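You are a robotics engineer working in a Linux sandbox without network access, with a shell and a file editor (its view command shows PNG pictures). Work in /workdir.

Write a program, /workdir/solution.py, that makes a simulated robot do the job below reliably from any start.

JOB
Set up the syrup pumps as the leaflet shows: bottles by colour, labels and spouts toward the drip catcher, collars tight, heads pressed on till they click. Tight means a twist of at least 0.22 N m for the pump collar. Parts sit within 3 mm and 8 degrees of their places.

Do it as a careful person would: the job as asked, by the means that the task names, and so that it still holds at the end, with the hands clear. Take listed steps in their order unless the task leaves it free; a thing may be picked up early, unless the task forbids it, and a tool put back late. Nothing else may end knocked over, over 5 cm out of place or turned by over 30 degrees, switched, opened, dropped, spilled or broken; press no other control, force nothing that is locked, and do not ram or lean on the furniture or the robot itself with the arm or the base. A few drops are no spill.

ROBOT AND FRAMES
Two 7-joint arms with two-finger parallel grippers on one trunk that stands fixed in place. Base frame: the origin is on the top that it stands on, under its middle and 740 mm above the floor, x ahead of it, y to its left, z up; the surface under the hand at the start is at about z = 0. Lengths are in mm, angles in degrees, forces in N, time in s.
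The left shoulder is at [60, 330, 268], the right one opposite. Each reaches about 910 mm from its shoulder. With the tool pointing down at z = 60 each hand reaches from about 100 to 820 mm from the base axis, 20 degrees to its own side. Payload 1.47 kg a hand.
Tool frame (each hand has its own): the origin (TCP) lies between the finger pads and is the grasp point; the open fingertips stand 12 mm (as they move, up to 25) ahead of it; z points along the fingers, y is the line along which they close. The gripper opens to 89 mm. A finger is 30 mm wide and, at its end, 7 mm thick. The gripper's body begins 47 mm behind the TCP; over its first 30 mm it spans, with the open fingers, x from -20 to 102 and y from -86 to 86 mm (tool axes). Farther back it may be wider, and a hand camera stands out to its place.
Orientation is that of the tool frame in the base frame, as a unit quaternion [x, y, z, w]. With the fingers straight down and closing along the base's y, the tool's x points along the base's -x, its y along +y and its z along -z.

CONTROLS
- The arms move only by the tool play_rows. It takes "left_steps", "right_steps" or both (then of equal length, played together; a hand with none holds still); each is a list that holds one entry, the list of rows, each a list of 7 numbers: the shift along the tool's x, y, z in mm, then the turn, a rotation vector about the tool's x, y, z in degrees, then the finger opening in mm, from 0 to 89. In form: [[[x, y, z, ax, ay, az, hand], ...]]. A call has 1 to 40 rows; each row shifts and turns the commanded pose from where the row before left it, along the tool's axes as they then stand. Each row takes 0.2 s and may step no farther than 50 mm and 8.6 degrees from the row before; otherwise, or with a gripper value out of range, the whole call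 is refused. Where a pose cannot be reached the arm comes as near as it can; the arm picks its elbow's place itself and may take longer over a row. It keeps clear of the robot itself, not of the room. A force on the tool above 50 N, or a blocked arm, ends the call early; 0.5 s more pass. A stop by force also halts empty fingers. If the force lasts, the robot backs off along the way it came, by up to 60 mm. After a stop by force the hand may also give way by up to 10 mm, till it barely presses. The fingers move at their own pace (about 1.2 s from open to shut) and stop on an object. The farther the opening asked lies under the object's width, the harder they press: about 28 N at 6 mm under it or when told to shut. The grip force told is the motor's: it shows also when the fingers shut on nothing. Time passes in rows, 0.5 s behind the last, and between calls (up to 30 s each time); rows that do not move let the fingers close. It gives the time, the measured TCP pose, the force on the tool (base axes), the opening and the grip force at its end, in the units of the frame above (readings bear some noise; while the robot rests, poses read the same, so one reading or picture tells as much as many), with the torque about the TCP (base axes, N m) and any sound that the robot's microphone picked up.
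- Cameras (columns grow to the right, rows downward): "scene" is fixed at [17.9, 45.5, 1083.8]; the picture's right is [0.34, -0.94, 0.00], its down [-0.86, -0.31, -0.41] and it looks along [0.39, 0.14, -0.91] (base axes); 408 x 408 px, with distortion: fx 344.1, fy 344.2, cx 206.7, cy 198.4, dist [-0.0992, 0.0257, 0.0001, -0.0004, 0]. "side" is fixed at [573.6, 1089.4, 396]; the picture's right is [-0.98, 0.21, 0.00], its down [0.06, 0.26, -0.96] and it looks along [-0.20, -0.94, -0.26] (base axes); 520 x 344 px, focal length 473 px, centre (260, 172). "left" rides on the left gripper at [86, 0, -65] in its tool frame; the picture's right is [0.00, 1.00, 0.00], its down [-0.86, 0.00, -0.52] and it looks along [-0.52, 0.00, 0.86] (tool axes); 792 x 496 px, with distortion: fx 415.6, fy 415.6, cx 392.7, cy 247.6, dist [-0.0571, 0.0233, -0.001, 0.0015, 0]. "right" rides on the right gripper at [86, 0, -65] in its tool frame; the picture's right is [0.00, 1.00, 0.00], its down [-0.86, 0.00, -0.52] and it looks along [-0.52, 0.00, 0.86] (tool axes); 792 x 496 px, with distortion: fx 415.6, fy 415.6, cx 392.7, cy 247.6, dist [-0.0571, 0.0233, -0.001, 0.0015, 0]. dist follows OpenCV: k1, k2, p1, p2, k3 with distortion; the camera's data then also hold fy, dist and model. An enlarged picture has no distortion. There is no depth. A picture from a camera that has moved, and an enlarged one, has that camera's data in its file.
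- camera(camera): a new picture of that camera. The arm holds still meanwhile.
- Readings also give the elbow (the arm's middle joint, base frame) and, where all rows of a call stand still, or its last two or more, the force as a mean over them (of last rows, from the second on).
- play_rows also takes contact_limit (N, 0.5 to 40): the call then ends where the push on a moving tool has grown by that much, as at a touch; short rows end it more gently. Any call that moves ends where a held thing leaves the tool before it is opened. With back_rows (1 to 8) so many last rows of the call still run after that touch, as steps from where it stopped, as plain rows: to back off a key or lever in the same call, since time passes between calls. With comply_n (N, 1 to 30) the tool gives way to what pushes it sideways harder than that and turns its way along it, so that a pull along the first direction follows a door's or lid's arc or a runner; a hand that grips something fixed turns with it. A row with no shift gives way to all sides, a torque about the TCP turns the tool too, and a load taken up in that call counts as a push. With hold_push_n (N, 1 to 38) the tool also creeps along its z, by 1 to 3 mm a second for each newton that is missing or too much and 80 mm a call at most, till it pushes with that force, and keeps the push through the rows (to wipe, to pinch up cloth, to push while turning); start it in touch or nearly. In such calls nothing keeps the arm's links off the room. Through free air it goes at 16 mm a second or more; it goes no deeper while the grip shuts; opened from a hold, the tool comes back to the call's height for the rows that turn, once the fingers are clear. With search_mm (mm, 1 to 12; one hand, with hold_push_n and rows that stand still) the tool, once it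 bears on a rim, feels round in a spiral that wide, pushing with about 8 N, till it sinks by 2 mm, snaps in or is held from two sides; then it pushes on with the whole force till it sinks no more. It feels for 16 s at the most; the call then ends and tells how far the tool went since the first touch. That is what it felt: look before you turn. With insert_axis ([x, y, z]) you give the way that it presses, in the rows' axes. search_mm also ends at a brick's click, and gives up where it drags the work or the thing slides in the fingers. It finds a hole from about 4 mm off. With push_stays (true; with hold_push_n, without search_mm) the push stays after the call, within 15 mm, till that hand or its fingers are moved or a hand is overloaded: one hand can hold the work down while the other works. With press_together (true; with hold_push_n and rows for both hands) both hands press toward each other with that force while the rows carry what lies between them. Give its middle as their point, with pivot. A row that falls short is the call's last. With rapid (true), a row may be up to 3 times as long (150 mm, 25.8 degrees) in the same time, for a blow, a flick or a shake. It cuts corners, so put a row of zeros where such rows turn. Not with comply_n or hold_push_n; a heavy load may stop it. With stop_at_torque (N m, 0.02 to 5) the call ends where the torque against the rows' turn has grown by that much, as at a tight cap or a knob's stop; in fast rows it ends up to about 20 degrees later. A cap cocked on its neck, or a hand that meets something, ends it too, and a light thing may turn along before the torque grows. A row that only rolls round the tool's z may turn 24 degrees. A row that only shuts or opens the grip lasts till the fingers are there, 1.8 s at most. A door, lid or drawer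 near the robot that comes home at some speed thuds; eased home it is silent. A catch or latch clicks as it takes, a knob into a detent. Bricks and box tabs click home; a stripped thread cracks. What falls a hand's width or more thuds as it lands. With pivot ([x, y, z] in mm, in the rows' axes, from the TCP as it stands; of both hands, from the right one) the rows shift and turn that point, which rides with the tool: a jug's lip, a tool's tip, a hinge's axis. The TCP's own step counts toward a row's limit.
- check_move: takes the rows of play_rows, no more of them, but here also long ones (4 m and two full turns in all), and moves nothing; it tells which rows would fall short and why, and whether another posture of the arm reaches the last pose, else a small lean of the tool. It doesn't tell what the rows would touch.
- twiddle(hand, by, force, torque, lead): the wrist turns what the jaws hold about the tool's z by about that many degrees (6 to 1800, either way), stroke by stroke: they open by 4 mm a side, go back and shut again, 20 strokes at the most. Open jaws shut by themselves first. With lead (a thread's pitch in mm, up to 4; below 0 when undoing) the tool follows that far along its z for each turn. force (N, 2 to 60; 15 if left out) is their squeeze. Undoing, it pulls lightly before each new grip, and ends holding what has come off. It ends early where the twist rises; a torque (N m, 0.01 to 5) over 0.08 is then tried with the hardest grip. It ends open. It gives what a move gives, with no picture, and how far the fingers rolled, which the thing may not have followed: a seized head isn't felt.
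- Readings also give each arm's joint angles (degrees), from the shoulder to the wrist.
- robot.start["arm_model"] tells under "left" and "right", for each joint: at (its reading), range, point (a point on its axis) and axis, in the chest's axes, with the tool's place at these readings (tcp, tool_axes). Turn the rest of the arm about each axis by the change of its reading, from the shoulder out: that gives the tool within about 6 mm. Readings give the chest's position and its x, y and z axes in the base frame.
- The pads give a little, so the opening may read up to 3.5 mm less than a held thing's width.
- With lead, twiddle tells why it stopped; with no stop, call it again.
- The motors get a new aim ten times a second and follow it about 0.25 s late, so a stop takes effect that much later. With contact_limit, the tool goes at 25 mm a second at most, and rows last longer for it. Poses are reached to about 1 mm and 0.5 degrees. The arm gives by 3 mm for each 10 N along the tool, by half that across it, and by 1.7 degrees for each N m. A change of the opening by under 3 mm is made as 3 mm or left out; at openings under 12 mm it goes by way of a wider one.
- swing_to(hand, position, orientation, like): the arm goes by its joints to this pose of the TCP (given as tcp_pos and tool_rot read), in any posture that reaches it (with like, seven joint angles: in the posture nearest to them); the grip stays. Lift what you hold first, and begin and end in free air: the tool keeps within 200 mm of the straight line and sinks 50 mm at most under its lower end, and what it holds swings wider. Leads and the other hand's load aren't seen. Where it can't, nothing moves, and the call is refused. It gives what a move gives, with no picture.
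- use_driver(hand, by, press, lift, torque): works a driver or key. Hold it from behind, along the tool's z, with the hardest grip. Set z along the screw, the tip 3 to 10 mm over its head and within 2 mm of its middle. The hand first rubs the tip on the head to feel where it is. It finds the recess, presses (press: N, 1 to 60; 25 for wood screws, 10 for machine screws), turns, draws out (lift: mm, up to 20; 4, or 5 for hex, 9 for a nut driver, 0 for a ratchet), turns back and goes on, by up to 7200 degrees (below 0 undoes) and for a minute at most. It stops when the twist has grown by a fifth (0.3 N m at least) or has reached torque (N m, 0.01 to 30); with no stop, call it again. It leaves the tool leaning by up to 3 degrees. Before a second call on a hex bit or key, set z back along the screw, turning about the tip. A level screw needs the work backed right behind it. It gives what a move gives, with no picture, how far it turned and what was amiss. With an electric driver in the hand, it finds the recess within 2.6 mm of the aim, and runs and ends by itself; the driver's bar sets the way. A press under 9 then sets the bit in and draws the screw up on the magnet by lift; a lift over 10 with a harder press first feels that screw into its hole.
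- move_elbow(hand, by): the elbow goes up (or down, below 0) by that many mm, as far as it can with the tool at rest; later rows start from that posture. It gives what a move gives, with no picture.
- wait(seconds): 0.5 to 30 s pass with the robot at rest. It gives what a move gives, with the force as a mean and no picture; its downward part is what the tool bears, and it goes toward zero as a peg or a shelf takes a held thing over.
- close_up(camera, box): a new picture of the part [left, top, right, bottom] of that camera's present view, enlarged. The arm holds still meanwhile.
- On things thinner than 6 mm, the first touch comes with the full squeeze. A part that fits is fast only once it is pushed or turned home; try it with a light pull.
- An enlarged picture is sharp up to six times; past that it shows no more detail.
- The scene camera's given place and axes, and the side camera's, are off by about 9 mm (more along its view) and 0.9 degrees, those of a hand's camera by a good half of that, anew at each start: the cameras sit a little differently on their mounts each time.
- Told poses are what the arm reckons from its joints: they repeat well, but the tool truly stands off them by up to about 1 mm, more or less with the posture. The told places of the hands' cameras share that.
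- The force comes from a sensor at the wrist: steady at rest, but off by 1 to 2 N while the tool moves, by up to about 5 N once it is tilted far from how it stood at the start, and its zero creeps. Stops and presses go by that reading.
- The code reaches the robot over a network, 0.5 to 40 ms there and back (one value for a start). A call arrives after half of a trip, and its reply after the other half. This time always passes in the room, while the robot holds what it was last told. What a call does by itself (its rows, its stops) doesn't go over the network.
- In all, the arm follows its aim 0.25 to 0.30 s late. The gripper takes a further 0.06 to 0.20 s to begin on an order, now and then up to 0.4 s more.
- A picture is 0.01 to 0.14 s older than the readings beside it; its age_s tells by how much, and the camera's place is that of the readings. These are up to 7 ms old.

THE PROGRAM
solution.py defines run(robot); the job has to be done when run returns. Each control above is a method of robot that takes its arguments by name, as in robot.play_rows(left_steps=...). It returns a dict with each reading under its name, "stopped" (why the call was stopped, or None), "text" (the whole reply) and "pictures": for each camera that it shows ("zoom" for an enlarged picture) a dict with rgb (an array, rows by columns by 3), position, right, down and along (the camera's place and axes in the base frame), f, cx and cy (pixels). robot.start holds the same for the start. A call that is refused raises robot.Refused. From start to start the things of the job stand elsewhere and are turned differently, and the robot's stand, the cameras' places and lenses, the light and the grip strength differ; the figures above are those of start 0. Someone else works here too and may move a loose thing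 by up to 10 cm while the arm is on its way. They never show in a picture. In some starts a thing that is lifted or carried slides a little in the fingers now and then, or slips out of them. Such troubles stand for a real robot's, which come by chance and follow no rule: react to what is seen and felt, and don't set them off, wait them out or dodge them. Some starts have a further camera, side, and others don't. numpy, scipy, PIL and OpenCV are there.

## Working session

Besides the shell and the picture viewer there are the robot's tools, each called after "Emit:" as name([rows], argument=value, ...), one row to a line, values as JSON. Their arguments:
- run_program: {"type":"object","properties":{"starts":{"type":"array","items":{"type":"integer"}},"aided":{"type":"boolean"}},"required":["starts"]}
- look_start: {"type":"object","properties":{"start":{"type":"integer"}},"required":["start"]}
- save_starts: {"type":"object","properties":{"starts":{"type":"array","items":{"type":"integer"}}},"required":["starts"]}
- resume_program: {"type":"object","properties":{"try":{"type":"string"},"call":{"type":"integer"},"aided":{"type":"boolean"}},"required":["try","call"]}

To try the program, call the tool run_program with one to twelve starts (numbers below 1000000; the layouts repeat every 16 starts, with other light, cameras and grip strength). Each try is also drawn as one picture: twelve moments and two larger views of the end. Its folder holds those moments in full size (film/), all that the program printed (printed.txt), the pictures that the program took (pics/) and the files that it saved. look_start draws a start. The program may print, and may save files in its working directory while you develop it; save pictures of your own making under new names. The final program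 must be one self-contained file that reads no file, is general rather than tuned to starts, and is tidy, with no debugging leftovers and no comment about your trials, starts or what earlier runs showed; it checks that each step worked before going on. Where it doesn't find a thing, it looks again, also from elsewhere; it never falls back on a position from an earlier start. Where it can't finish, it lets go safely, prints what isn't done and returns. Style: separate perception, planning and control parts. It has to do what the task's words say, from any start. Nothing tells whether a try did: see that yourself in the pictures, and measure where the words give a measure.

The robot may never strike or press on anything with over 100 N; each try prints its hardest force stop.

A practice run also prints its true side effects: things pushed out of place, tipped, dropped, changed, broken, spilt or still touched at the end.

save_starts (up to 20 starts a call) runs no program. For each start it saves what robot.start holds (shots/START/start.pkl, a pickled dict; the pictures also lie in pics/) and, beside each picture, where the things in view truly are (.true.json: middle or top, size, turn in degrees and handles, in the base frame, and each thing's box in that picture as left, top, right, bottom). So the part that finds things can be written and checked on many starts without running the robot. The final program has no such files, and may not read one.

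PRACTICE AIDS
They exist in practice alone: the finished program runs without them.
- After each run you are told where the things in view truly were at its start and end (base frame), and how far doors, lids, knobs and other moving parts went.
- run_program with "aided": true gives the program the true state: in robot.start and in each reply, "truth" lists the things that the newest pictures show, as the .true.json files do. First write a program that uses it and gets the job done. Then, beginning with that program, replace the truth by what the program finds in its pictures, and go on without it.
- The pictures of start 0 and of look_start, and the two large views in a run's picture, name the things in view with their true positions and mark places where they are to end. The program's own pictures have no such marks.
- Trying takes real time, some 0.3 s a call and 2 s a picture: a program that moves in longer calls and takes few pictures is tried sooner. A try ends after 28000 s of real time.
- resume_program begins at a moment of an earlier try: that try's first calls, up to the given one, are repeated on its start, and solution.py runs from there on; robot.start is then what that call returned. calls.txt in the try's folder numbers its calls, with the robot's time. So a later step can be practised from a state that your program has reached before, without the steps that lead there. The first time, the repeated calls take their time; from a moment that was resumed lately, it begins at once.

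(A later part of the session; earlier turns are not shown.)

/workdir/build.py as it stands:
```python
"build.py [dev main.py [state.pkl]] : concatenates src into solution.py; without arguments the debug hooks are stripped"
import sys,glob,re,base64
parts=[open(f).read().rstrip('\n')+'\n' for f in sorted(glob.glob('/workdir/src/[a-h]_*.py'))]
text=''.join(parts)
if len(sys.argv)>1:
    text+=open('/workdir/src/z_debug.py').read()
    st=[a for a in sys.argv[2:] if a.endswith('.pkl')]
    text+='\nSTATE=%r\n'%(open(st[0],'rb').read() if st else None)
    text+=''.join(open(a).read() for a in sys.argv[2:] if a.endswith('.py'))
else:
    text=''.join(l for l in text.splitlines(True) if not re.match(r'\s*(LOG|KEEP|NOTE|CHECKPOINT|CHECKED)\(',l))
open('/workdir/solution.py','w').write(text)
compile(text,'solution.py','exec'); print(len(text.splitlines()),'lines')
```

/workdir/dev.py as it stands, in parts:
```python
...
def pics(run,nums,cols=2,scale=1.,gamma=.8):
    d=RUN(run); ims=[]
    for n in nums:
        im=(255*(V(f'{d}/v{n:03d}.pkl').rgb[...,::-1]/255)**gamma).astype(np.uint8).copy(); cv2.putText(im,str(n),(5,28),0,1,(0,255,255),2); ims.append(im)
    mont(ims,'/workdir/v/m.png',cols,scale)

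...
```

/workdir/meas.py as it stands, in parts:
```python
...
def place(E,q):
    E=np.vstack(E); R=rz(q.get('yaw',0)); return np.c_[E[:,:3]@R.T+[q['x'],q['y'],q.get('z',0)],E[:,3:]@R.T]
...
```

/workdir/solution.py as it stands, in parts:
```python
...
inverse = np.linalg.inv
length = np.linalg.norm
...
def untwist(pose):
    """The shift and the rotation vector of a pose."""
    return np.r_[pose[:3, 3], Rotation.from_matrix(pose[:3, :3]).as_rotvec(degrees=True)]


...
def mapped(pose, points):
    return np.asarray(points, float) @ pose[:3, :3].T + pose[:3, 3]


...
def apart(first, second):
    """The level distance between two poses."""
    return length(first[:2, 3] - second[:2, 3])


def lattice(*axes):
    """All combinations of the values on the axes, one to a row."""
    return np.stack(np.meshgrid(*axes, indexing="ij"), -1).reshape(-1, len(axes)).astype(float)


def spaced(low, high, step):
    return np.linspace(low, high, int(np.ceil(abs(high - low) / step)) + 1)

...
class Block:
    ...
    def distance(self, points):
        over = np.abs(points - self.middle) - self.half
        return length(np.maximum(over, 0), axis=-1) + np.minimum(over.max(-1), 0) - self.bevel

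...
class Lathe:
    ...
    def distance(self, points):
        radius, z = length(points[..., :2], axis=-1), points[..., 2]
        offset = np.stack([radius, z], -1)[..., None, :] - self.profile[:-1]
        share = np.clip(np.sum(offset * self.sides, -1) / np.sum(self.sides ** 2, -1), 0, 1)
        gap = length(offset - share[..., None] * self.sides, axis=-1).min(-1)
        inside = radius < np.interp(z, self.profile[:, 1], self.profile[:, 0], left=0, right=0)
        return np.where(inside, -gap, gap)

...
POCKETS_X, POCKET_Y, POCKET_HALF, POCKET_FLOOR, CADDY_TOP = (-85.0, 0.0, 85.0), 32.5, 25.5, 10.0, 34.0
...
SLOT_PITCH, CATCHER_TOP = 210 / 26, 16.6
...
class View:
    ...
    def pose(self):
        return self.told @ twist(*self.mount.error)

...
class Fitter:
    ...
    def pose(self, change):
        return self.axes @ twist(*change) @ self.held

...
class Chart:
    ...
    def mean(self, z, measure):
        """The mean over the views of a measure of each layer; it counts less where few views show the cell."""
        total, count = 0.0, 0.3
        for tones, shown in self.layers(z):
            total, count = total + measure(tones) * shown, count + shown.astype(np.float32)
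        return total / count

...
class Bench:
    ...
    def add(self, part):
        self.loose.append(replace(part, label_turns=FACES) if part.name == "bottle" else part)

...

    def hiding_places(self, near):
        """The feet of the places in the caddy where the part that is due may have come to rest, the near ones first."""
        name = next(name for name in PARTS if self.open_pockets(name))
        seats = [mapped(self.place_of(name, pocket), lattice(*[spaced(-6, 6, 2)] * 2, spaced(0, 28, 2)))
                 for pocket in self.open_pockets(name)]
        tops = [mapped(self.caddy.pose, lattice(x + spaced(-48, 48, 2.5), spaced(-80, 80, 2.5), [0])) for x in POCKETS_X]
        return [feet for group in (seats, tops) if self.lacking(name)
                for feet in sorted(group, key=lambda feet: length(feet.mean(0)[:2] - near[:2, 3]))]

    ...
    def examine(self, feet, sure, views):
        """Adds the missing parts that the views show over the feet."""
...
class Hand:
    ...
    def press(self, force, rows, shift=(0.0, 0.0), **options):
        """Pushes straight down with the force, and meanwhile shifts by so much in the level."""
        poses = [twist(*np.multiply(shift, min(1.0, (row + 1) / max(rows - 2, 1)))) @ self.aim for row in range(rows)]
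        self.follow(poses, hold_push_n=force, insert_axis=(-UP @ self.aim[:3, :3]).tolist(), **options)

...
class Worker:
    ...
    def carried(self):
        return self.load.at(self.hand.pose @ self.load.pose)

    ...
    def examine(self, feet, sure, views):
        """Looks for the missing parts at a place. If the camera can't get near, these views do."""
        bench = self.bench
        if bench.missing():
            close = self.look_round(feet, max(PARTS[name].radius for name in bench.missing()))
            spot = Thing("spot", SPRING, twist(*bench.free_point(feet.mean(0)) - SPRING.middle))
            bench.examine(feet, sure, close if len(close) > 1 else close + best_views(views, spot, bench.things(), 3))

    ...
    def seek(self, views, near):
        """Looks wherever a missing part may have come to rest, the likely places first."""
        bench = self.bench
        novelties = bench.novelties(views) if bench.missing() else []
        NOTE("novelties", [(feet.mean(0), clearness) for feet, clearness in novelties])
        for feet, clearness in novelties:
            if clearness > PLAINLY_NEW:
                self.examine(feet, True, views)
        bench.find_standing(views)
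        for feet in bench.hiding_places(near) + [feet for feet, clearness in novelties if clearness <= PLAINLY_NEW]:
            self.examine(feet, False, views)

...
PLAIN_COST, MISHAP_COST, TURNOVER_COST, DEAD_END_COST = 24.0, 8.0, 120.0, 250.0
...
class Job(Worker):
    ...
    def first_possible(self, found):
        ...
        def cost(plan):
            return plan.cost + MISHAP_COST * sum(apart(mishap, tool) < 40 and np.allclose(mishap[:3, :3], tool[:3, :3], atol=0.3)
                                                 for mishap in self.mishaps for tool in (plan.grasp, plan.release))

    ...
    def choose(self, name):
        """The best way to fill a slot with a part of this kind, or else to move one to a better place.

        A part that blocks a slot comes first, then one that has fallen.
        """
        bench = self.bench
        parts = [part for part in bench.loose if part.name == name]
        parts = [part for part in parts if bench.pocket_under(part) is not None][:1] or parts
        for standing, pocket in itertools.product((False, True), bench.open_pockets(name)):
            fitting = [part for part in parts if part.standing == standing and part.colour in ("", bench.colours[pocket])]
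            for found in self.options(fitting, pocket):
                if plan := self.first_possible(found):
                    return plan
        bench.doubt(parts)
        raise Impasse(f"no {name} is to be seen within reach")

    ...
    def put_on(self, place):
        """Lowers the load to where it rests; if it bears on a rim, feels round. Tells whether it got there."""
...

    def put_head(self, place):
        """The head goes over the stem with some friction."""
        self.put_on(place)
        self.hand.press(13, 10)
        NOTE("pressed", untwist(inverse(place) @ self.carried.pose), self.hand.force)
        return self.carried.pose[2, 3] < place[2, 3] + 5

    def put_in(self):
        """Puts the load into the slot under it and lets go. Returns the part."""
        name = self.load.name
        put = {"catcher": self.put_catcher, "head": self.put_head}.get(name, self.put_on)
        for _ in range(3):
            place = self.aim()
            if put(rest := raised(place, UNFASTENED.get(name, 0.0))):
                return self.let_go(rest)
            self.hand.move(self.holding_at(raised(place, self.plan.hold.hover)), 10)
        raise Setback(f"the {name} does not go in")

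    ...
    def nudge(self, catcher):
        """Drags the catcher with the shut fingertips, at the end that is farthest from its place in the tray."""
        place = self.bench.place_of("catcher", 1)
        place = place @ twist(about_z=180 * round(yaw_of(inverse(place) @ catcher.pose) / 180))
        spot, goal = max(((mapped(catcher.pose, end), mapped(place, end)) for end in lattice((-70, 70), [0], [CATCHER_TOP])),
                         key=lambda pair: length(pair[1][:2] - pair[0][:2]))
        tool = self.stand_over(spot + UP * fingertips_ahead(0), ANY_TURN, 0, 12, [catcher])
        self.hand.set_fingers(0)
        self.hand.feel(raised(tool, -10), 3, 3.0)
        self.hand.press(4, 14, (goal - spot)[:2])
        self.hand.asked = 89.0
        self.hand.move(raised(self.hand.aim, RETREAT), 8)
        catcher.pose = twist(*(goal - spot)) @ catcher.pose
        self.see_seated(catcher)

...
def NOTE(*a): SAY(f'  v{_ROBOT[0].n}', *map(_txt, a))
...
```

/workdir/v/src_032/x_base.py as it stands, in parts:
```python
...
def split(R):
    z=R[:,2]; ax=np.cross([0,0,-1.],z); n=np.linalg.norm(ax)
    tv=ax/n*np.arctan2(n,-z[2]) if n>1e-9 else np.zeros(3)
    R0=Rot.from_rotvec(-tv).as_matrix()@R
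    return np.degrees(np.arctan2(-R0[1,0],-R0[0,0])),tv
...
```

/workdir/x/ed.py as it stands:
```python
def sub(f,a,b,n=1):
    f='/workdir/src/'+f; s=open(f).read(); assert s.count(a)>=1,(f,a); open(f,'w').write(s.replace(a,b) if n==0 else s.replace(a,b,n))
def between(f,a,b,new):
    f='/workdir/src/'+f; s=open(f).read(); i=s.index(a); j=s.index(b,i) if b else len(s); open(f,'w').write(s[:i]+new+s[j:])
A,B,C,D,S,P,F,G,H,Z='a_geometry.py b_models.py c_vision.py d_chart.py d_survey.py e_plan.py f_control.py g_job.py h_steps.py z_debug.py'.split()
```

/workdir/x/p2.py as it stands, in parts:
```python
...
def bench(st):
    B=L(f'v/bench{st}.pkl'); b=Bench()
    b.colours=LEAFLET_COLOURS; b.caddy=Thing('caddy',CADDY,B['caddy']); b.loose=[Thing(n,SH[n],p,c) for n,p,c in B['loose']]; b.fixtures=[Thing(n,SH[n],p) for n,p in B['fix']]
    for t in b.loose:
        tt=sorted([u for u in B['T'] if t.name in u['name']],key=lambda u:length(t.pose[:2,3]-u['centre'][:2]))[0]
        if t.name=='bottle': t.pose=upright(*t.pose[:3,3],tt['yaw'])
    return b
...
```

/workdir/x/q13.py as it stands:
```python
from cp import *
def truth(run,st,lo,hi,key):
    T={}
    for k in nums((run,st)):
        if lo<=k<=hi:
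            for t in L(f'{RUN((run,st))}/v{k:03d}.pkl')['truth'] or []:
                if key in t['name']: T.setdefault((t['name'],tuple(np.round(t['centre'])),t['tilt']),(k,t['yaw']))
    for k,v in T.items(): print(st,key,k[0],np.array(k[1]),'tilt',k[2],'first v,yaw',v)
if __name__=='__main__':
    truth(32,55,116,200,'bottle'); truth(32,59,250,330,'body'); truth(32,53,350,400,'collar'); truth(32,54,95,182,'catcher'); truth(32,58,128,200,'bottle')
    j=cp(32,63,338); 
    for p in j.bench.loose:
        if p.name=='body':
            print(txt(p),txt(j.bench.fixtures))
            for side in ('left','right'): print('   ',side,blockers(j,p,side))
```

```bash
cd /workdir; grep -h END runs/034_start*/log.txt; for s in 72 73 74 75 76 77 78 79; do echo "$s snaps $(grep -c "snap" runs/034_start$s/log.txt) torque $(grep -c 'torque asked' runs/034_start$s/log.txt) heard: $(grep -o "'heard': '[^']*'" runs/034_start$s/log.txt | sort | uniq -c | tr '\n' ' ')"; done; grep -n "above 50\|over 50\|50 N\|exceed" runs/034_start*/log.txt | cut -c1-300
```

```text
  v626 END () 0
  v473 END () 0
  v653 END () 0
  v545 END () 0
  v641 END () 0
  v510 END () 0
  v535 END () 0
  v664 END () 0
72 snaps 3 torque 5 heard:       3 'heard': 'snap' 
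73 snaps 3 torque 6 heard:       3 'heard': 'snap' 
74 snaps 3 torque 6 heard:       3 'heard': 'snap' 
75 snaps 3 torque 6 heard:       3 'heard': 'snap'       1 'heard': 'thud' 
76 snaps 3 torque 6 heard:       3 'heard': 'snap' 
77 snaps 3 torque 6 heard:       3 'heard': 'snap' 
78 snaps 3 torque 6 heard:       3 'heard': 'snap' 
79 snaps 3 torque 4 heard:       3 'heard': 'snap' 
runs/034_start72/log.txt:690: #621 1341s l 2r  at [431.8 286.4 221.7] F[-0.5  0.7  0.5] T[-0.08 -0.04 -0.01] op 0.0/21.7 J[1, -18, 5, 137, 2, 61, 5] {'stopped': 'row 2: passed its limit at 50 N (the readings are from after the stop)', 'heard': 'snap'}
runs/034_start74/log.txt:623: #589 1237s l 2r  at [322.6 205.3 222.3] F[ 0.6 -0.3  1.3] T[0.08 0.09 0.02] op 0.0/22.0 J[26, -36, -1, 150, 0, 66, -4] {'stopped': 'row 2: passed its limit at 50 N (the readings are from after the stop)', 'heard': 'snap'}
runs/034_start79/log.txt:625: #625 1333s l 2r  at [477.   83.7 221.7] F[0.2 0.7 0.6] T[-0.09  0.13 -0.01] op 0.0/22.3 J[28, 3, 3, 115, 0, 62, 0] {'stopped': 'row 2: passed its limit at 50 N (the readings are from after the stop)', 'heard': 'snap'}
```

```bash
cd /workdir; sed -n 680,694p runs/034_start72/log.txt | cut -c1-200; echo; grep -n "fingers rolled" runs/034_start7[29]/log.txt | cut -c1-330 | sed 's/T\[.*\] op/ op/'; echo; grep -n -B22 -A6 "SETBACK the head does not go in" runs/034_start74/log.txt | cut -c1-210
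```

```text
 #611 1331s l 2r  at [431.8 286.5 228.4] F[-0.8  0.5  3.8] T[-0.05  0.02 -0.01] op 0.0/21.8 J[1, -18, 5, 135, 2, 63, 5] 
 #612 1332s l 2r  at [432.5 286.7 228.4] F[-2.3  0.6  8.8] T[-0.07  0.05 -0.01] op 0.0/21.9 J[1, -18, 5, 135, 2, 63, 5] 
 #613 1333s l 2r  at [432.7 287.  228.4] F[-2.8  0.8 11.7] T[-0.09  0.09 -0.02] op 0.0/22.2 J[1, -18, 5, 135, 2, 63, 5] 
 #614 1334s l 2r  at [432.8 286.8 228. ] F[-3.6  1.2 16.3] T[-0.09  0.11 -0.02] op 0.0/21.7 J[1, -18, 5, 136, 2, 62, 5] 
 #615 1335s l 2r  at [433.2 286.6 227.5] F[-4.1  1.2 19.8] T[-0.06  0.17 -0.02] op 0.0/22.3 J[1, -18, 5, 136, 2, 62, 5] 
 #616 1336s l 2r  at [432.7 286.7 227.1] F[-4.8  1.3 23. ] T[-0.06  0.15 -0.01] op 0.0/22.5 J[1, -18, 5, 136, 2, 62, 5] 
 #617 1337s l 2r  at [432.3 286.8 226.7] F[-5.3  1.3 24.8] T[-0.08  0.14 -0.01] op 0.0/21.9 J[1, -18, 5, 136, 2, 62, 5] 
 #618 1338s l 2r  at [432.3 286.8 226.4] F[-5.6  1.2 26.6] T[-0.06  0.19 -0.01] op 0.0/22.4 J[1, -18, 5, 136, 2, 62, 5] 
 #619 1339s l 2r  at [432.4 286.8 226.2] F[-6.3  1.3 28.5] T[-0.04  0.21 -0.01] op 0.0/22.3 J[1, -18, 5, 136, 2, 62, 5] 
 #620 1340s l 2r  at [432.2 286.5 226.2] F[-6.4  1.6 30. ] T[-0.01  0.2   0.  ] op 0.0/22.1 J[1, -19, 5, 136, 2, 62, 5] 
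 #621 1341s l 2r  at [431.8 286.4 221.7] F[-0.5  0.7  0.5] T[-0.08 -0.04 -0.01] op 0.0/21.7 J[1, -18, 5, 137, 2, 61, 5] {'stopped': 'row 2: passed its limit at 50 N (the readings are from after the st
 #622 1342s l 5r  at [432.4 287.1 235.4] F[0.1 0.6 0.2] T[-0.06  0.02 -0.02] op 0.0/21.6 J[1, -19, 5, 135, 2, 64, 5] 
 #623 1344s l 6r  at [432.  287.1 272.2] F[ 0.   0.7 -0.3] T[-0.07  0.01  0.  ] op 59.5/0.2 J[1, -20, 5, 130, 2, 70, 5] 
  v624 sight head [[433.19 285.58 170.3 ] yaw -53.52 tilt 0.0 share 0.88 n 147] [ 1.56  0.25 -2.7   0.   -0.   -0.05]
  v624 fastened (((370.00 346.00 184.00) -55.00 0 (170.00 198.00)))

runs/034_start72/log.txt:261: #235 478s l 0r  at [385.7 358.2 157.4] F[0.3 0.3 0. ]  op 55.2/0.0 J[39, -30, -43, 150, -25, 56, -125] {'stopped': 'the twist at the wrist rose to the torque asked for', 'fingers rolled': 1051.0, 'strokes': 8}
runs/034_start72/log.txt:262: #236 491s l 0r  at [385.7 358.7 157.3] F[0.1 0.3 0. ]  op 55.2/0.1 J[41, -31, -44, 150, -27, 56, -136] {'stopped': 'the twist at the wrist rose to the torque asked for', 'fingers rolled': 1.0, 'strokes': 2}
runs/034_start72/log.txt:351: #342 754s l 0r  at [337.6 427.6 158.4] F[-0.1  0.2 -0.1]  op 55.2/0.1 J[25, -40, -43, 155, -30, 61, -127] {'stopped': 'the twist at the wrist rose to the torque asked for', 'fingers rolled': 1040.0, 'strokes': 8}
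runs/034_start72/log.txt:352: #343 766s l 0r  at [337.8 428.2 158.6] F[ 0.3  0.4 -0.5]  op 55.2/0.0 J[27, -42, -44, 155, -32, 61, -137] {'stopped': 'the twist at the wrist rose to the torque asked for', 'fingers rolled': 2.0, 'strokes': 2}
runs/034_start72/log.txt:404: #383 910s l 0r  at [433.7 288.  158. ] F[ 0.4  0.9 -0.2]  op 55.2/0.0 J[21, -13, -14, 142, -4, 50, -161] {'fingers rolled': 1070.0, 'strokes': 7}
runs/034_start72/log.txt:405: #384 932s l 0r  at [433.8 287.7 157.7] F[0.3 0.5 0.2]  op 55.2/0.1 J[5, -12, 2, 142, 0, 50, -10] {'stopped': 'the twist at the wrist rose to the torque asked for', 'fingers rolled': 21.0, 'strokes': 2}
runs/034_start79/log.txt:313: #324 631s l 0r  at [429.1 153.8 159.3] F[-0.3  0.7  0.7]  op 55.1/0.0 J[27, -6, -2, 136, -1, 51, -154] {'fingers rolled': 1080.0, 'strokes': 7}
runs/034_start79/log.txt:314: #325 654s l 0r  at [428.9 154.1 159.1] F[-0.3  0.8  0.8]  op 55.1/0.1 J[18, -6, 8, 136, 1, 50, 8] {'stopped': 'the twist at the wrist rose to the torque asked for', 'fingers rolled': 10.0, 'strokes': 2}
runs/034_start79/log.txt:347: #349 759s l 0r  at [478.2  83.8 157.8] F[-0.2  0.8  0.7]  op 55.1/0.0 J[5, 8, 26, 120, -5, 53, -156] {'fingers rolled': 1090.0, 'strokes': 7}
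runs/034_start79/log.txt:348: #350 781s l 0r  at [478.   83.5 157.4] F[-0.2  1.1  0.2]  op 55.1/0.2 J[17, 8, 14, 120, -2, 53, 14] {'stopped': 'the twist at the wrist rose to the torque asked for', 'fingers rolled': 1.0, 'strokes': 2}
runs/034_start79/log.txt:381: #374 894s l 0r  at [380.6 223.1 158.3] F[0.1 1.1 0.3]  op 55.1/0.1 J[51, -23, -32, 149, -15, 53, -115] {'stopped': 'the twist at the wrist rose to the torque asked for', 'fingers rolled': 1075.0, 'strokes': 8}
runs/034_start79/log.txt:382: #375 907s l 0r  at [381.  223.2 158.2] F[0.  1.3 0.3]  op 55.1/0.0 J[52, -24, -33, 149, -16, 53, -125] {'stopped': 'the twist at the wrist rose to the torque asked for', 'fingers rolled': 1.0, 'strokes': 2}

446-  v379 pressed [ 2.05  0.5   6.62  0.32 -0.54 -0.16] [-0.7  0.6 12.7]
447- #380 889s l 3r  at [391.9 157.6 224.4] F[ 0.8 -0.3  0.6] T[0.05 0.12 0.  ] op 31.7/21.6 J[-2, -20, 26, 135, 10, 64, 76] 
448-  v381 in hand head [[391.65 157.55 195.23] yaw -33.58 tilt 0.4 share 0.87 n 141] [ 0.14  0.02 -0.08  0.03  0.37  0.12] (((381.00 142.00 208.00) -33.00 1 (194.00 223.00)))
449-  v381 no slide head [[391.71 157.64 195.29] yaw -33.67 tilt 0.5 share 0.87 n 142] [ 0.22  0.02 -0.14  0.07  0.51  0.21]
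450-  v381 sight station [[394.23 157.21  10.  ] yaw -33.18 tilt 0.0 share 0.79 n 229] [ 0.61 -0.47  0.    0.    0.   -0.07]
451-  v381 sight body [[394.24 157.3   27.  ] yaw 11.57 tilt 0.0 share 0.56 n 16] [ 0.04  0.09 -0.   -0.    0.   -0.  ]
452- #382 891s l 3r  at [392.7 157.6 218.5] F[ 0.8 -0.2  0.8] T[0.05 0.11 0.  ] op 31.7/21.5 J[-2, -20, 26, 136, 11, 62, 75] 
453- #383 892s l 7r {'contact_limit': 3} at [393.7 157.4 214.2] F[0.7 0.  1.4] T[0.03 0.13 0.  ] op 31.7/21.3 J[-2, -19, 26, 136, 11, 61, 75] {'stopped': 'row 4: touch'}
454-  v383 lowered [-0.64  0.07  8.7  -0.21  0.24 -0.  ] [0.7 0.  1.4]
455- #384 895s l 10r {'hold_push_n': 13, 'insert_axis': [0.01692546133288508, 0.0023813311641207426, 0.9998539183403521]} at [395.1 157.  212. ] F[-0.3  0.5 12.2] T[0.03 0.23 0.  ] op 31.7/21.5 J[-2, -19, 26, 1
456-  v384 pressed [ 0.96  0.53  6.5  -0.17 -0.17 -0.  ] [-0.3  0.5 12.2]
457- #385 896s l 3r  at [392.1 157.7 223.9] F[1.4 0.  0.8] T[0.02 0.2  0.  ] op 31.7/21.8 J[-2, -20, 26, 135, 10, 64, 76] 
458-  v386 in hand head [[391.24 157.8  194.8 ] yaw -33.61 tilt 0.8 share 0.82 n 142] [ 0.08  0.02 -0.04  0.05  0.21  0.02] (((381.00 142.00 208.00) -33.00 1 (194.00 222.00)))
459-  v386 no slide head [[391.26 157.85 194.82] yaw -33.65 tilt 0.8 share 0.81 n 142] [ 0.12  0.02 -0.07  0.09  0.28  0.05]
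460-  v386 sight station [[393.41 157.11  10.  ] yaw -32.64 tilt 0.0 share 0.65 n 231] [-0.01 -1.    0.    0.    0.    0.48]
461-  v386 sight body [[393.44 157.07  27.  ] yaw 12.11 tilt 0.0 share 0.53 n 15] [ 0.01 -0.05  0.    0.    0.    0.  ]
462- #387 898s l 2r  at [392.1 157.3 218.2] F[1.4 0.2 0.8] T[-0.02  0.21  0.01] op 31.7/21.5 J[-2, -20, 26, 136, 11, 62, 76] 
463- #388 899s l 7r {'contact_limit': 3} at [392.3 157.  214.4] F[1.4 0.1 1.1] T[0.01 0.18 0.01] op 31.7/21.1 J[-2, -19, 26, 137, 11, 61, 76] {'stopped': 'row 4: touch'}
464-  v388 lowered [-0.89 -0.48  8.94 -0.21  0.15 -0.05] [1.4 0.1 1.1]
465- #389 902s l 10r {'hold_push_n': 13, 'insert_axis': [0.02059199484700032, -8.401629916203815e-05, 0.9997879588640198]} at [394.  156.6 212.1] F[-0.2  1.  12.5] T[0.05 0.2  0.01] op 31.7/21.6 J[-2, -19, 26, 
466-  v389 pressed [ 0.94  0.21  6.64 -0.01 -0.22 -0.05] [-0.2  1.  12.5]
467- #390 903s l 3r  at [391.2 157.2 223.7] F[1.1 0.2 0.6] T[-0.02  0.16  0.  ] op 31.7/21.7 J[-1, -20, 26, 136, 11, 63, 76] 
468:  v390 SETBACK the head does not go in
469- #391 904s l 2r  at [391.1 157.3 226. ] F[1.  0.3 0.7] T[-0.03  0.15  0.  ] op 31.7/21.4 J[-1, -20, 26, 135, 11, 64, 76] 
470- #393 908s l 17r  at [271.5  24.2  65.7] F[ 1.2 -0.2  0.7] T[0.04 0.17 0.01] op 31.7/20.6 J[20, 0, 35, 148, 1, 34, 8] 
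471- #394 910s l 9r {'contact_limit': 4} at [271.4  24.6  32.4] F[1.  0.1 0.4] T[0.   0.15 0.01] op 31.7/21.6 J[21, 7, 33, 148, -7, 28, 14] 
472- #395 911s l 3r {'contact_limit': 4} at [272.   24.6  30.1] F[ 1.1 -0.1  0.9] T[0.02 0.15 0.01] op 31.7/21.8 J[21, 7, 33, 148, -8, 27, 15] {'stopped': 'row 3: touch'}
473- #396 912s l 1r  at [272.   24.6  30. ] F[1.2 0.  0.8] T[0.02 0.17 0.01] op 42.4/0.1 J[21, 7, 33, 148, -8, 27, 15] 
474- #397 914s l 7r  at [271.6  23.5  90.2] F[1.2 0.  0.8] T[0.02 0.18 0.01] op 42.4/0.1 J[20, -5, 35, 146, 5, 39, 5] 
```

```bash
cd /workdir; grep -n -B5 -A2 "SETBACK the fingers met" runs/034_start79/log.txt | cut -c1-250; echo; grep -n -B7 -A5 "SETBACK the left arm was stopped (out" runs/034_start79/log.txt | cut -c1-330; echo;  grep -n -B4 -A3 "SETBACK the head is not where" runs/034_start74/log.txt | cut -c1-220; grep -n -B4 "SETBACK the spring is not" runs/034_start79/log.txt | cut -c1-220
```

```text
61- #87 144s l 40r  at [ 316.5 -161.5  109.3] F[0.1 0.4 0.8] T[-0.06  0.01  0.01] op 66.1/0.0 J[23, 31, 45, 105, -27, 54, -53] 
62- #88 144s l 1r  at [ 316.5 -161.4  109.6] F[0.1 0.1 0.6] T[-0.01  0.01  0.01] op 66.1/0.0 J[23, 31, 45, 106, -27, 54, -53] 
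63-  v89 sight catcher [[ 364.8  -107.14    0.  ] yaw 46.98 tilt 0.0 share 0.95 n 220] [ 0.64  1.1   0.   -0.   -0.   -0.18]
64- #90 146s l 2r  at [ 315.9 -159.1   88.6] F[0.  0.2 0.5] T[-0.03  0.    0.01] op 66.1/0.2 J[24, 33, 44, 106, -28, 52, -52] 
65- #91 149s l 14r {'contact_limit': 6} at [ 315.4 -160.6   36.3] F[-0.2  0.6  1.2] T[0.   0.02 0.01] op 66.1/0.6 J[27, 39, 40, 107, -33, 47, -49] {'stopped': 'row 14: touch'}
66:  v91 SETBACK the fingers met something beside the catcher
67- #92 153s l 16r  at [ 316.  -158.   259.7] F[0.  0.  0.5] T[0.   0.   0.01] op 66.1/0.0 J[20, 21, 50, 93, -17, 74, -60] 
68- #94 162s l 40r  at [364.4 590.  397.3] F[0.4 0.1 0.5] T[-0.02  0.05  0.  ] op 66.1/0.1 J[-43, -13, 2, 103, 1, 90, -72] 

408- #426 981s l 8r  at [348.3 412.8 349.9] F[-0.2  0.2 -0.7] T[-0.09 -0.02  0.01] op 88.7/0.2 J[75, -84, -42, 124, -41, 110, -35] 
409- #429 984s l 8r  at [260.6 552.4 350.2] F[ 0.4  0.9 -0.1] T[-0.14  0.08 -0.04] op 88.7/0.0 J[51, -91, -38, 123, -45, 117, -29] 
410-  v430 station [[455.57 171.6   -0.  ] yaw 124.91 tilt 0.0 share 0.75 n 4602]
411-  v430 bodies (0.14 0.14 0.17)
412-  v430 novelties (([ 240.97 -177.02    0.  ] 0.59) ([784.07 323.64   0.  ] 0.36) ([748.6  279.28   0.  ] 0.36) ([817.73 365.72   0.  ] 0.36) ([405.88 191.43   0.  ] 0.29) ([450.53 119.71   0.  ] 0.29) ([666.86 465.54   0.  ] 0.21))
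413- #432 1010s l 40r  at [350.6 -85.  188.8] F[-0.2  0.8  0.4] T[-0.1  -0.05  0.02] op 88.7/0.0 J[166, -77, -77, 105, -63, 93, -55] 
414- #433 1012s l 8r  at [ 286.1 -145.5  189.5] F[-0.2  0.4  0.1] T[-0.05 -0.02  0.02] op 88.7/0.0 J[175, -54, -93, 103, -42, 76, -68] {'left hand out of reach, approached as far as the arm can': 'row 4 (row 4: joint 1 at its end (1 is at the shoulder); short by 6.0 mm and 1.0 degrees)'}
415:  v433 SETBACK the left arm was stopped (out of reach)
416- #434 1014s l 10r  at [ 288.6 -145.4  270.3] F[-0.1  0.4  0.2] T[-0.05 -0.02  0.02] op 88.7/0.1 J[176, -47, -90, 94, -34, 83, -71] {'left hand out of reach, approached as far as the arm can': 'row 6 (row 6: joint 1 at its end (1 is at the shoulder); short by 6.0 mm and 1.0 degrees)'}
417- #436 1022s l 40r  at [380.  574.7 386.4] F[ 0.1  0.7 -0.3] T[-0.1   0.02  0.  ] op 88.7/0.0 J[52, -42, -58, 102, -35, 102, -69] 
418- #437 1024s l 2r  at [365.3 588.4 396.4] F[0.4 0.6 0.2] T[-0.09  0.07  0.  ] op 88.7/0.1 J[51, -43, -56, 101, -36, 104, -68] 
419- #438 1027s l 0r {'swing': 1} at [366.7 586.7 399.9] F[0.2 0.7 0. ] T[-0.1   0.04  0.  ] op 88.7/0.1 J[-38, -14, -2, 103, 0, 91, -100] 
420- #440 1033s l 26r  at [528.2 289.4 350. ] F[-0.1  0.3 -0.1] T[-0.05  0.    0.01] op 88.7/0.1 J[-28, -5, 30, 103, 6, 79, 131] 

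549-  v492 step ((put in (head 0)))
550-  v493 plan <head [ 154. -119.    0.] 55> left t60 l0 [-0. -0. 29.] 0 4.46
551- #495 1075s l 19r  at [ 154.4 -119.7  104.5] F[ 1.  -0.3  0.8] T[0.09 0.14 0.01] op 47.7/0.0 J[52, 9, 26, 129, -6, 43, 18] 
552-  v496 sight head [[ 153.39 -119.78    0.  ] yaw 55.03 tilt 0.0 share 0.02 n 136] [-0.69  0.44 -0.    0.   -0.    0.01]
553:  v496 SETBACK the head is not where it was
554- #497 1078s l 12r  at [ 154.8 -119.4  260.1] F[ 1.  -0.3  0.7] T[0.07 0.15 0.02] op 47.7/0.2 J[50, -4, 27, 115, 2, 68, 12] 
555- #499 1085s l 29r  at [528.  290.1 350.1] F[ 0.8 -0.3  0.8] T[0.08 0.13 0.  ] op 88.3/0.0 J[10, -5, -7, 103, 3, 78, 133] 
556- #502 1088s l 12r  at [485.4 528.7 349.8] F[ 0.6 -0.4  0.7] T[0.09 0.1  0.02] op 88.3/0.1 J[-5, -5, -20, 103, 2, 78, 134] 
387-  v377 step ((put in (spring 1)))
388-  v378 plan <spring [318. -76.  25.] 136 tilt 90 ax -44> left t-180 l60 [-16.  -0.  26.] pick s30 r190 rel s60 r107 [ 250. -200.    0.] None 18.03
389- #380 937s l 23r  at [ 365.3 -119.9  105.5] F[ 0.   1.4 -0.2] T[-0.15  0.01  0.07] op 33.9/0.0 J[64, 50, -17, 65, 16, 97, 3] 
390-  v381 sight spring [[318.85 -72.48  25.1 ] yaw 136.48 tilt 90.0 share 0.01 n 69] [-0.    2.64 -1.67 -0.51 -0.   -0.  ]
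391:  v381 SETBACK the spring is not where it was
```

```bash
cd /workdir; grep -h -B3 " pressed " runs/03[34]_start*/log.txt | grep -E "lowered|pressed" | cut -c1-90 | paste - - | awk '{$1="";print}' | cut -c1-170 | head -50; grep -n "plan <head\|SETBACK\|pressed" runs/034_start74/log.txt | cut -c1-140
```

```text
 lowered [-0.49 2.43 1.21 0.12 0.47 -0.22] [ 0.1 0.5 -0.5] v484 pressed [-1.19 4.39 -0.38 0.41 0.66 -0.22] [-2.5 1.2 12.8]
 lowered [ 0.47 0.6 0.7 -0.22 0.01 0.04] [ 0.3 0.1 -0.3] v517 pressed [-0.5 1.66 -0.42 0.08 0.35 -0.06] [-2. 0.8 13. ]
 lowered [-0.07 -0.17 8.14 0.09 0.08 0. ] [ 0.7 -0.1 -1.7] v640 pressed [-0.17 -0.57 -0.23 -0.35 -0.61 0.06] [-0.1 0.9 12.2]
 lowered [0.15 0.18 0.54 0.42 0.02 0.84] [0.1 0.9 0.6] v525 pressed [ 0.83 2.38 0.04 0.97 -0.19 0.84] [-1.7 0.1 14.1]
 lowered [ 0.31 2.16 0.7 0.26 -0.21 -0.5 ] [-0.3 0.5 0.2] v566 pressed [ 0.83 4.39 0.4 0.77 -0.26 -0.61] [-2.3 0. 12.8]
 lowered [ 0.2 0.07 8.33 0.08 0.06 -0.25] [-0.2 0.8 0.8] v602 pressed [ 1.93 1.07 0.33 0.34 -0.26 -0.22] [-2.2 1.3 10.1]
 lowered [ 0.12 0.78 7.59 0.26 -0.09 -0.1 ] [ 0.3 0.7 -1.6] v388 pressed [ 2.49 1.28 -0.51 -0.02 -0.32 -0.1 ] [-2.5 1.2 12.7]
 lowered [-1.58 0.86 1.24 0.06 -0.54 0.18] [ 0.7 0.7 -0.8] v421 pressed [ 0.08 2.39 0.24 0.32 -0.5 0.07] [-0.7 -0.8 13.6]
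 lowered [-0.55 -0.45 6.74 0.01 0.18 0.26] [ 0.5 0.7 -1.9] v455 pressed [ 2.54 0.97 -1.45 -0.12 -0.39 -0.41] [-1.6 1.6 13.7]
 lowered [ 0.89 -0.04 8.52 0.02 -0.12 -0.21] [0.6 0. 1.8] v379 pressed [ 2.05 0.5 6.62 0.32 -0.54 -0.16] [-0.7 0.6 12.7]
 lowered [-0.64 0.07 8.7 -0.21 0.24 -0. ] [0.7 0. 1.4] v384 pressed [ 0.96 0.53 6.5 -0.17 -0.17 -0. ] [-0.3 0.5 12.2]
 lowered [-0.89 -0.48 8.94 -0.21 0.15 -0.05] [1.4 0.1 1.1] v389 pressed [ 0.94 0.21 6.64 -0.01 -0.22 -0.05] [-0.2 1. 12.5]
 lowered [ 0.61 0.27 9.41 0.18 -0. -0.06] [0.8 0. 0.8] v470 pressed [ 1.71 0.4 1.11 0.11 -0.25 -0.06] [-0.3 0.7 11.2]
 lowered [ 1.03 -0.06 9.02 0.13 -0.16 0.2 ] [ 0.5 -0.7 1. ] v570 pressed [ 1.7 0.31 1.22 0.13 -0.32 0.2 ] [-0.4 -0.4 8.4]
 lowered [ 0.49 -0.13 7.64 -0.13 -0.1 -0.28] [0.7 0.1 2.4] v625 pressed [ 0.66 0.38 2.44 -0.2 -0.18 -0.28] [0.7 0.5 6.4]
 lowered [ 0.4 -0.53 8.32 0.08 -0.07 0.31] [-0.3 -0.1 0.7] v462 pressed [ 1.37 -1.29 -0.08 0.04 -0.32 0.31] [-2.5 0.1 13.1]
 lowered [ 0.3 -0. 7.44 -0.07 -0.04 0.09] [-0.4 -0.2 -0.7] v495 pressed [ 1.91 -0.69 -0.56 -0.23 -0.07 0.09] [-2.2 -0.4 12.5]
 lowered [-0.58 0.17 7.86 0.13 0.07 0.12] [ 0. -0.1 -0.1] v526 pressed [ 1.72 -0.44 0.06 -0.1 -0.04 0.12] [-2.4 0.7 12.9]
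 lowered [ 0.49 -0.53 8.68 -0.12 -0.04 0.22] [-0.1 0.2 0.6] v538 pressed [ 1.73 -0.05 0.47 -0.03 -0.45 0.09] [-1.9 0.5 12.5]
 lowered [ 1.62 0.26 2.79 0.02 -0.22 0.05] [-0.2 0. -0.9] v586 pressed [ 3.28 0.26 -0.21 0.11 -0.79 0.06] [-2.8 0.1 13.6]
 lowered [ 1.15 0.05 0.89 -0.12 -0.13 -0.26] [-0.2 0.5 0.8] v621 pressed [ 3.28 0.41 -0.51 -0.11 -0.62 -0.26] [-1.8 0.6 11.7]
 lowered [ 0.48 0.21 0.98 -0.41 -0.07 -0.2 ] [ 1.1 -0.3 -0.5] v406 pressed [ 1.14 -1.76 -0.01 -0.85 -0.44 -0.2 ] [-0.7 0.9 13.6]
 lowered [-0.2 -0.3 7.33 -0.18 -0.18 0.15] [ 1. -0.5 -2.1] v442 pressed [ 0.11 -2.56 -0.77 -0.61 -0.37 0.15] [-0.8 1. 13.1]
 lowered [ 0.78 0.07 3.87 -0.25 -0.21 0.06] [ 0.8 -0.8 -2.1] v491 pressed [ 1.57 -2. -0.73 -0.78 -0.65 0.04] [-1.3 0.2 13. ]
 lowered [ 0.16 0.61 3.25 0.15 0.14 -0.05] [ 0.1 -0.4 0.8] v443 pressed [-2.36 0.59 0.05 0.15 0.62 -0.05] [-1. 0.2 12.6]
 lowered [-0.09 0.12 8.49 0.09 -0.06 0.16] [ 0.2 -0.4 1. ] v478 pressed [-1.91 -0.01 0.29 -0.05 0.33 0.09] [-1.4 0.5 12.2]
 lowered [ 0.16 -0.15 1.14 -0. 0.6 0.14] [-0.2 -0.2 0.8] v514 pressed [-1.51 -0.41 -0.03 0.32 0.69 0.21] [-1.7 -1.1 13. ]
 lowered [-1.01 -0.68 0.58 0.04 0.03 -0.1 ] [0.2 0.4 0.3] v568 pressed [-3.42 -1.29 0.2 -0.32 0.54 -0.09] [-2.1 1.2 12.9]
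 lowered [-0.25 -1.42 5.18 -0.06 0.45 -0.04] [ 0.4 0.6 -1.4] v604 pressed [-2.27 -2.42 0.28 -0.16 0.92 -0.04] [-1. 2. 11.6]
 lowered [-0.06 -0.01 7.86 0.05 0.08 0.09] [ 0.4 0.9 -0.4] v643 pressed [-2.14 -1.26 0.16 -0.27 0.43 0.09] [-2.2 1.2 12.8]
428:  v365 plan <head [273.  23.   0.] -137> left t-90 l0 [ 0.  0. 29.] 1 3.09
446:  v379 pressed [ 2.05  0.5   6.62  0.32 -0.54 -0.16] [-0.7  0.6 12.7]
456:  v384 pressed [ 0.96  0.53  6.5  -0.17 -0.17 -0.  ] [-0.3  0.5 12.2]
466:  v389 pressed [ 0.94  0.21  6.64 -0.01 -0.22 -0.05] [-0.2  1.  12.5]
468:  v390 SETBACK the head does not go in
503:  v456 plan <head [272.  24.   0.] -137> left t-120 l0 [ 0.  0. 29.] 1 3.22
521:  v470 pressed [ 1.71  0.4   1.11  0.11 -0.25 -0.06] [-0.3  0.7 11.2]
550:  v493 plan <head [ 154. -119.    0.] 55> left t60 l0 [-0. -0. 29.] 0 4.46
553:  v496 SETBACK the head is not where it was
583:  v556 plan <head [ 203. -192.    0.] 51> left t60 l0 [-0. -0. 29.] 0 5.02
601:  v570 pressed [ 1.7   0.31  1.22  0.13 -0.32  0.2 ] [-0.4 -0.4  8.4]
630:  v593 plan <head [  31. -209.    0.] 178> left t60 l34 [-5. -8. 31.] None 34.66
648:  v609 plan <head [ 125. -125.    0.] 180> left t60 l0 [-0. -0. 29.] 2 8.26
678:  v625 pressed [ 0.66  0.38  2.44 -0.2  -0.18 -0.28] [0.7 0.5 6.4]
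```

```bash
cd /workdir; sed -n '66,140p' runs/034_start79/log.txt | grep -E "v[0-9]+ " | cut -c1-330; cd x; OMP_NUM_THREADS=1 python3 - <<'EOF'
from q13 import *
truth(34,79,0,200,'catcher'); truth(34,79,0,200,'spring')
pics((34,79),[89],1)
EOF
```

```text
  v91 SETBACK the fingers met something beside the catcher
  v129 no route [ 141.61 -132.86  350.  ]
  v132 no route [ 141.61 -132.86  350.  ]
  v148 station [[455.64 171.38  -0.  ] yaw 124.85 tilt 0.0 share 0.93 n 1212]
  v148 bodies (0.70 0.79 0.76)
  v148 novelties (([360.86 -49.91   0.  ] 0.77) ([319.38 -94.47   0.  ] 0.77) ([402.04  -5.68   0.  ] 0.77) ([ 239.93 -178.39    0.  ] 0.58))
  v157 examined [360.86 -49.91   0.  ] True 3 ((catcher [[353.22 -49.95  -0.  ] yaw -134.22 tilt 0.0 share 0.88 n 660]) (spring [[379.84 -34.58  10.3 ] yaw -43.70 tilt 90.0 share 0.45 n 207]))
  v157 examined [360.86 -49.91   0.  ] False 3 ((spring [[349.55 -79.59  28.51] yaw 136.68 tilt 90.0 share 0.53 n 206]))
  v166 examined [319.38 -94.47   0.  ] True 3 ((spring [[318.21 -75.54  25.1 ] yaw 135.96 tilt 90.0 share 0.44 n 184]))
  v166 stock (<bottlered [505. 372.  -0.] -147> <bottleorange [387. 444.  -0.] 81> <bottlegreen [610. 510.  -0.] -99> <head [ 193. -113.    0.] -114> <head [229. -40.   0.] -137> <head [314.  -1.   0.] 126> <collar [122. 104.  -0.] 0> <collar [247. 157.   0.] 0> <collar [123.  16.  -0.] 0> <spring [198.  61.   0.] -0> <spring [2
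  v166 step ((put in (catcher 1)))
  v167 plan <catcher [353. -50.  -0.] -134> left t180 l0 [70. -0. 32.] 1 14.92
  v170 sight catcher [[353.52 -48.91   0.  ] yaw -134.25 tilt 0.0 share 0.96 n 211] [-0.95 -0.51  0.    0.    0.   -0.03]
  v175 in hand catcher [[353.2  -48.79  39.88] yaw -134.28 tilt 0.1 share 1.00 n 113] [-0.25  0.34 -0.31  0.04 -0.13 -0.09] (((353.00 -49.00 48.00) -134.00 0 (39.00 57.00)))
  v178 in hand catcher [[485.83 192.73  39.76] yaw -55.39 tilt 0.1 share 0.99 n 115] [ 0.14 -0.03 -0.11  0.02  0.08  0.01] (((487.00 193.00 48.00) -55.00 0 (39.00 57.00)))
  v178 sight station [[454.92 172.22  -0.  ] yaw 124.80 tilt 0.0 share 0.95 n 109] [ 1.1   0.11  0.    0.    0.   -0.05]
  v178 sight caddy [[454.92 172.22  -0.  ] yaw 124.80 tilt 0.0 share 0.95 n 109] [0. 0. 0. 0. 0. 0.]
  v186 sight catcher [[485.84 194.3    8.18] yaw -55.27 tilt 0.0 share 0.96 n 220] [-0.48  0.49  0.18  0.   -0.   -0.07]
  v186 placed catcher (((487.00 194.00 17.00) -55.00 0 (8.00 25.00)))
  v186 step ((put in (bottle 1)))
  v187 plan <bottlegreen [610. 510.  -0.] -99> left t0 l0 [-0.  0. 90.] 1 3.98
  v190 sight bottle [[610.14 510.36  -0.  ] yaw -99.38 tilt 0.0 share 0.86 n 183] [ 0.03  0.58 -0.    0.   -0.   -0.61]
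  v195 in hand bottle [[610.08 509.74  40.56] yaw -99.37 tilt 0.2 share 0.93 n 107] [ 1.36 -0.03  0.04  0.07 -0.11 -0.03] (((611.00 510.00 104.00) -99.00 0 (40.00 168.00)))
  v198 in hand bottle [[427.62 152.11  46.05] yaw 124.72 tilt 0.3 share 0.79 n 109] [ 0.12 -0.14  0.07  0.15  0.04  0.  ] (((428.00 152.00 110.00) 125.00 0 (46.00 174.00)))
  v198 no slide bottle [[427.57 152.17  45.58] yaw 124.72 tilt 0.5 share 0.77 n 109] [-0.24 -0.06  0.55  0.21  0.25 -0.  ]
79 catcher drip catcher [ 365. -107.    9.] tilt 0 first v,yaw (11, -133.0)
79 catcher drip catcher [353. -49.   9.] tilt 0 first v,yaw (99, -134.0)
79 catcher drip catcher [353. -49.  48.] tilt 0 first v,yaw (175, -134.0)
79 catcher drip catcher [487. 193.  48.] tilt 0 first v,yaw (178, -55.0)
79 catcher drip catcher [487. 194.  17.] tilt 0 first v,yaw (186, -55.0)
79 spring pump spring [ 237. -183.   12.] tilt 0 first v,yaw (11, -145.0)
79 spring pump spring [255. 264.  12.] tilt 0 first v,yaw (11, -100.0)
79 spring pump spring [198.  61.  12.] tilt 0 first v,yaw (11, 73.0)
```

```bash
cd /workdir/x; cat > e43.py <<'EOF'
from ed import *
between(H,'    def put_head','    def put_in','''    def put_head(self, place):
        """The head goes over the stem against friction."""
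        self.put_on(place)
        for force in (13, 21):
            self.hand.press(force, 10)
            NOTE("pressed", untwist(inverse(place) @ self.carried.pose), self.hand.force)
            if self.carried.pose[2, 3] < place[2, 3] + 4:
                return True
        return False

''')
sub(G,'''                self.examine(feet, True, views)
''','''                self.examine(feet, not bench.explains(feet), views)
''')
sub(S,'''    def hiding_places(self''','''    def explains(self, feet):
        """Whether a known part lies at the place."""
        return any(part.distance(feet.mean(0)[None])[0] < 20 for part in self.loose)

    def hiding_places(self''')
EOF
python3 e43.py; cd ..; python3 build.py; awk 'length>120{print FILENAME": "FNR": "length}' solution.py; python3 -m pyflakes solution.py 2>&1 | head; python3 - <<'EOF'
import ast,re,collections
s=open('/workdir/solution.py').read(); t=ast.parse(s)
names=set()
for n in ast.walk(t):
    if isinstance(n,(ast.FunctionDef,ast.ClassDef)): names.add(n.name)
for n in t.body:
    if isinstance(n,ast.Assign):
        for x in ast.walk(n.targets[0]):
            if isinstance(x,ast.Name): names.add(x.id)
    if isinstance(n,(ast.Import,ast.ImportFrom)):
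        for a in n.names: names.add((a.asname or a.name).split('.')[0])
print([n for n in names if len(re.findall(r'\b'+n+r'\b',s))<2 and not n.startswith('__')])
EOF
sed -n 1,40p solution.py
```

```text
2645 lines
solution.py: 1262: 121
solution.py: 2346: 129
solution.py: 2364: 122
solution.py: 2469: 125
python3.13: No module named pyflakes
[]
"""Sets up the syrup station as its leaflet shows.

The parts of this file: geometry, models of the things, perception, planning,
control, and the job itself. Lengths are in mm, angles in degrees, forces in N.
A pose is a 4 x 4 matrix.
"""
import collections
import contextlib
import itertools
from dataclasses import dataclass, field, replace
from functools import cache, cached_property

import cv2
import numpy as np
from scipy import ndimage
from scipy.optimize import least_squares
from scipy.spatial.transform import Rotation
from scipy.stats import qmc


# =============================================================================
# Geometry
# =============================================================================

UP = np.array([0.0, 0.0, 1.0])
inverse = np.linalg.inv
length = np.linalg.norm


def unit(vectors):
    vectors = np.asarray(vectors, float)
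    return vectors / np.maximum(length(vectors, axis=-1, keepdims=True), 1e-9)


def twist(x=0.0, y=0.0, z=0.0, about_x=0.0, about_y=0.0, about_z=0.0):
    """The pose of a shift and a rotation vector."""
    pose = np.eye(4)
    pose[:3, :3] = cv2.Rodrigues(np.radians([about_x, about_y, about_z], dtype=float))[0]
    pose[:3, 3] = x, y, z
    return pose
```

```bash
cd /workdir; for n in 1262 2346 2364 2469; do sed -n "${n}p" solution.py; done; cd x; cat > e44.py <<'EOF'
from ed import *
sub(S,'''        tops = [mapped(self.caddy.pose, lattice(x + spaced(-48, 48, 2.5), spaced(-80, 80, 2.5), [0])) for x in POCKETS_X]''',
'''        tops = [mapped(self.caddy.pose, lattice(x + spaced(-48, 48, 2.5), spaced(-80, 80, 2.5), [0]))
                for x in POCKETS_X]''')
sub(H,'''            return plan.cost + MISHAP_COST * sum(apart(mishap, tool) < 40 and np.allclose(mishap[:3, :3], tool[:3, :3], atol=0.3)
                                                 for mishap in self.mishaps for tool in (plan.grasp, plan.release))''',
'''            repeats = sum(apart(mishap, tool) < 40 and np.allclose(mishap[:3, :3], tool[:3, :3], atol=0.3)
                          for mishap in self.mishaps for tool in (plan.grasp, plan.release))
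            return plan.cost + MISHAP_COST * repeats''')
sub(H,'''            fitting = [part for part in parts if part.standing == standing and part.colour in ("", bench.colours[pocket])]''',
'''            fitting = [part for part in parts
                       if part.standing == standing and part.colour in ("", bench.colours[pocket])]''')
sub(H,'''        spot, goal = max(((mapped(catcher.pose, end), mapped(place, end)) for end in lattice((-70, 70), [0], [CATCHER_TOP])),
                         key=lambda pair: length(pair[1][:2] - pair[0][:2]))''',
'''        ends = lattice((-70, 70), [0], [CATCHER_TOP])
        spot, goal = max(zip(mapped(catcher.pose, ends), mapped(place, ends)),
                         key=lambda pair: length(pair[1][:2] - pair[0][:2]))''')
EOF
python3 e44.py; cd ..; python3 build.py; awk 'length>120{print FILENAME": "FNR": "length}' solution.py; grep -n "NOTE\|TRUE(\|LOG(\|KEEP(\|CHECK" solution.py; cp solution.py v/final_035.py
```

```text
        tops = [mapped(self.caddy.pose, lattice(x + spaced(-48, 48, 2.5), spaced(-80, 80, 2.5), [0])) for x in POCKETS_X]
            return plan.cost + MISHAP_COST * sum(apart(mishap, tool) < 40 and np.allclose(mishap[:3, :3], tool[:3, :3], atol=0.3)
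            fitting = [part for part in parts if part.standing == standing and part.colour in ("", bench.colours[pocket])]
        spot, goal = max(((mapped(catcher.pose, end), mapped(place, end)) for end in lattice((-70, 70), [0], [CATCHER_TOP])),
2649 lines
```

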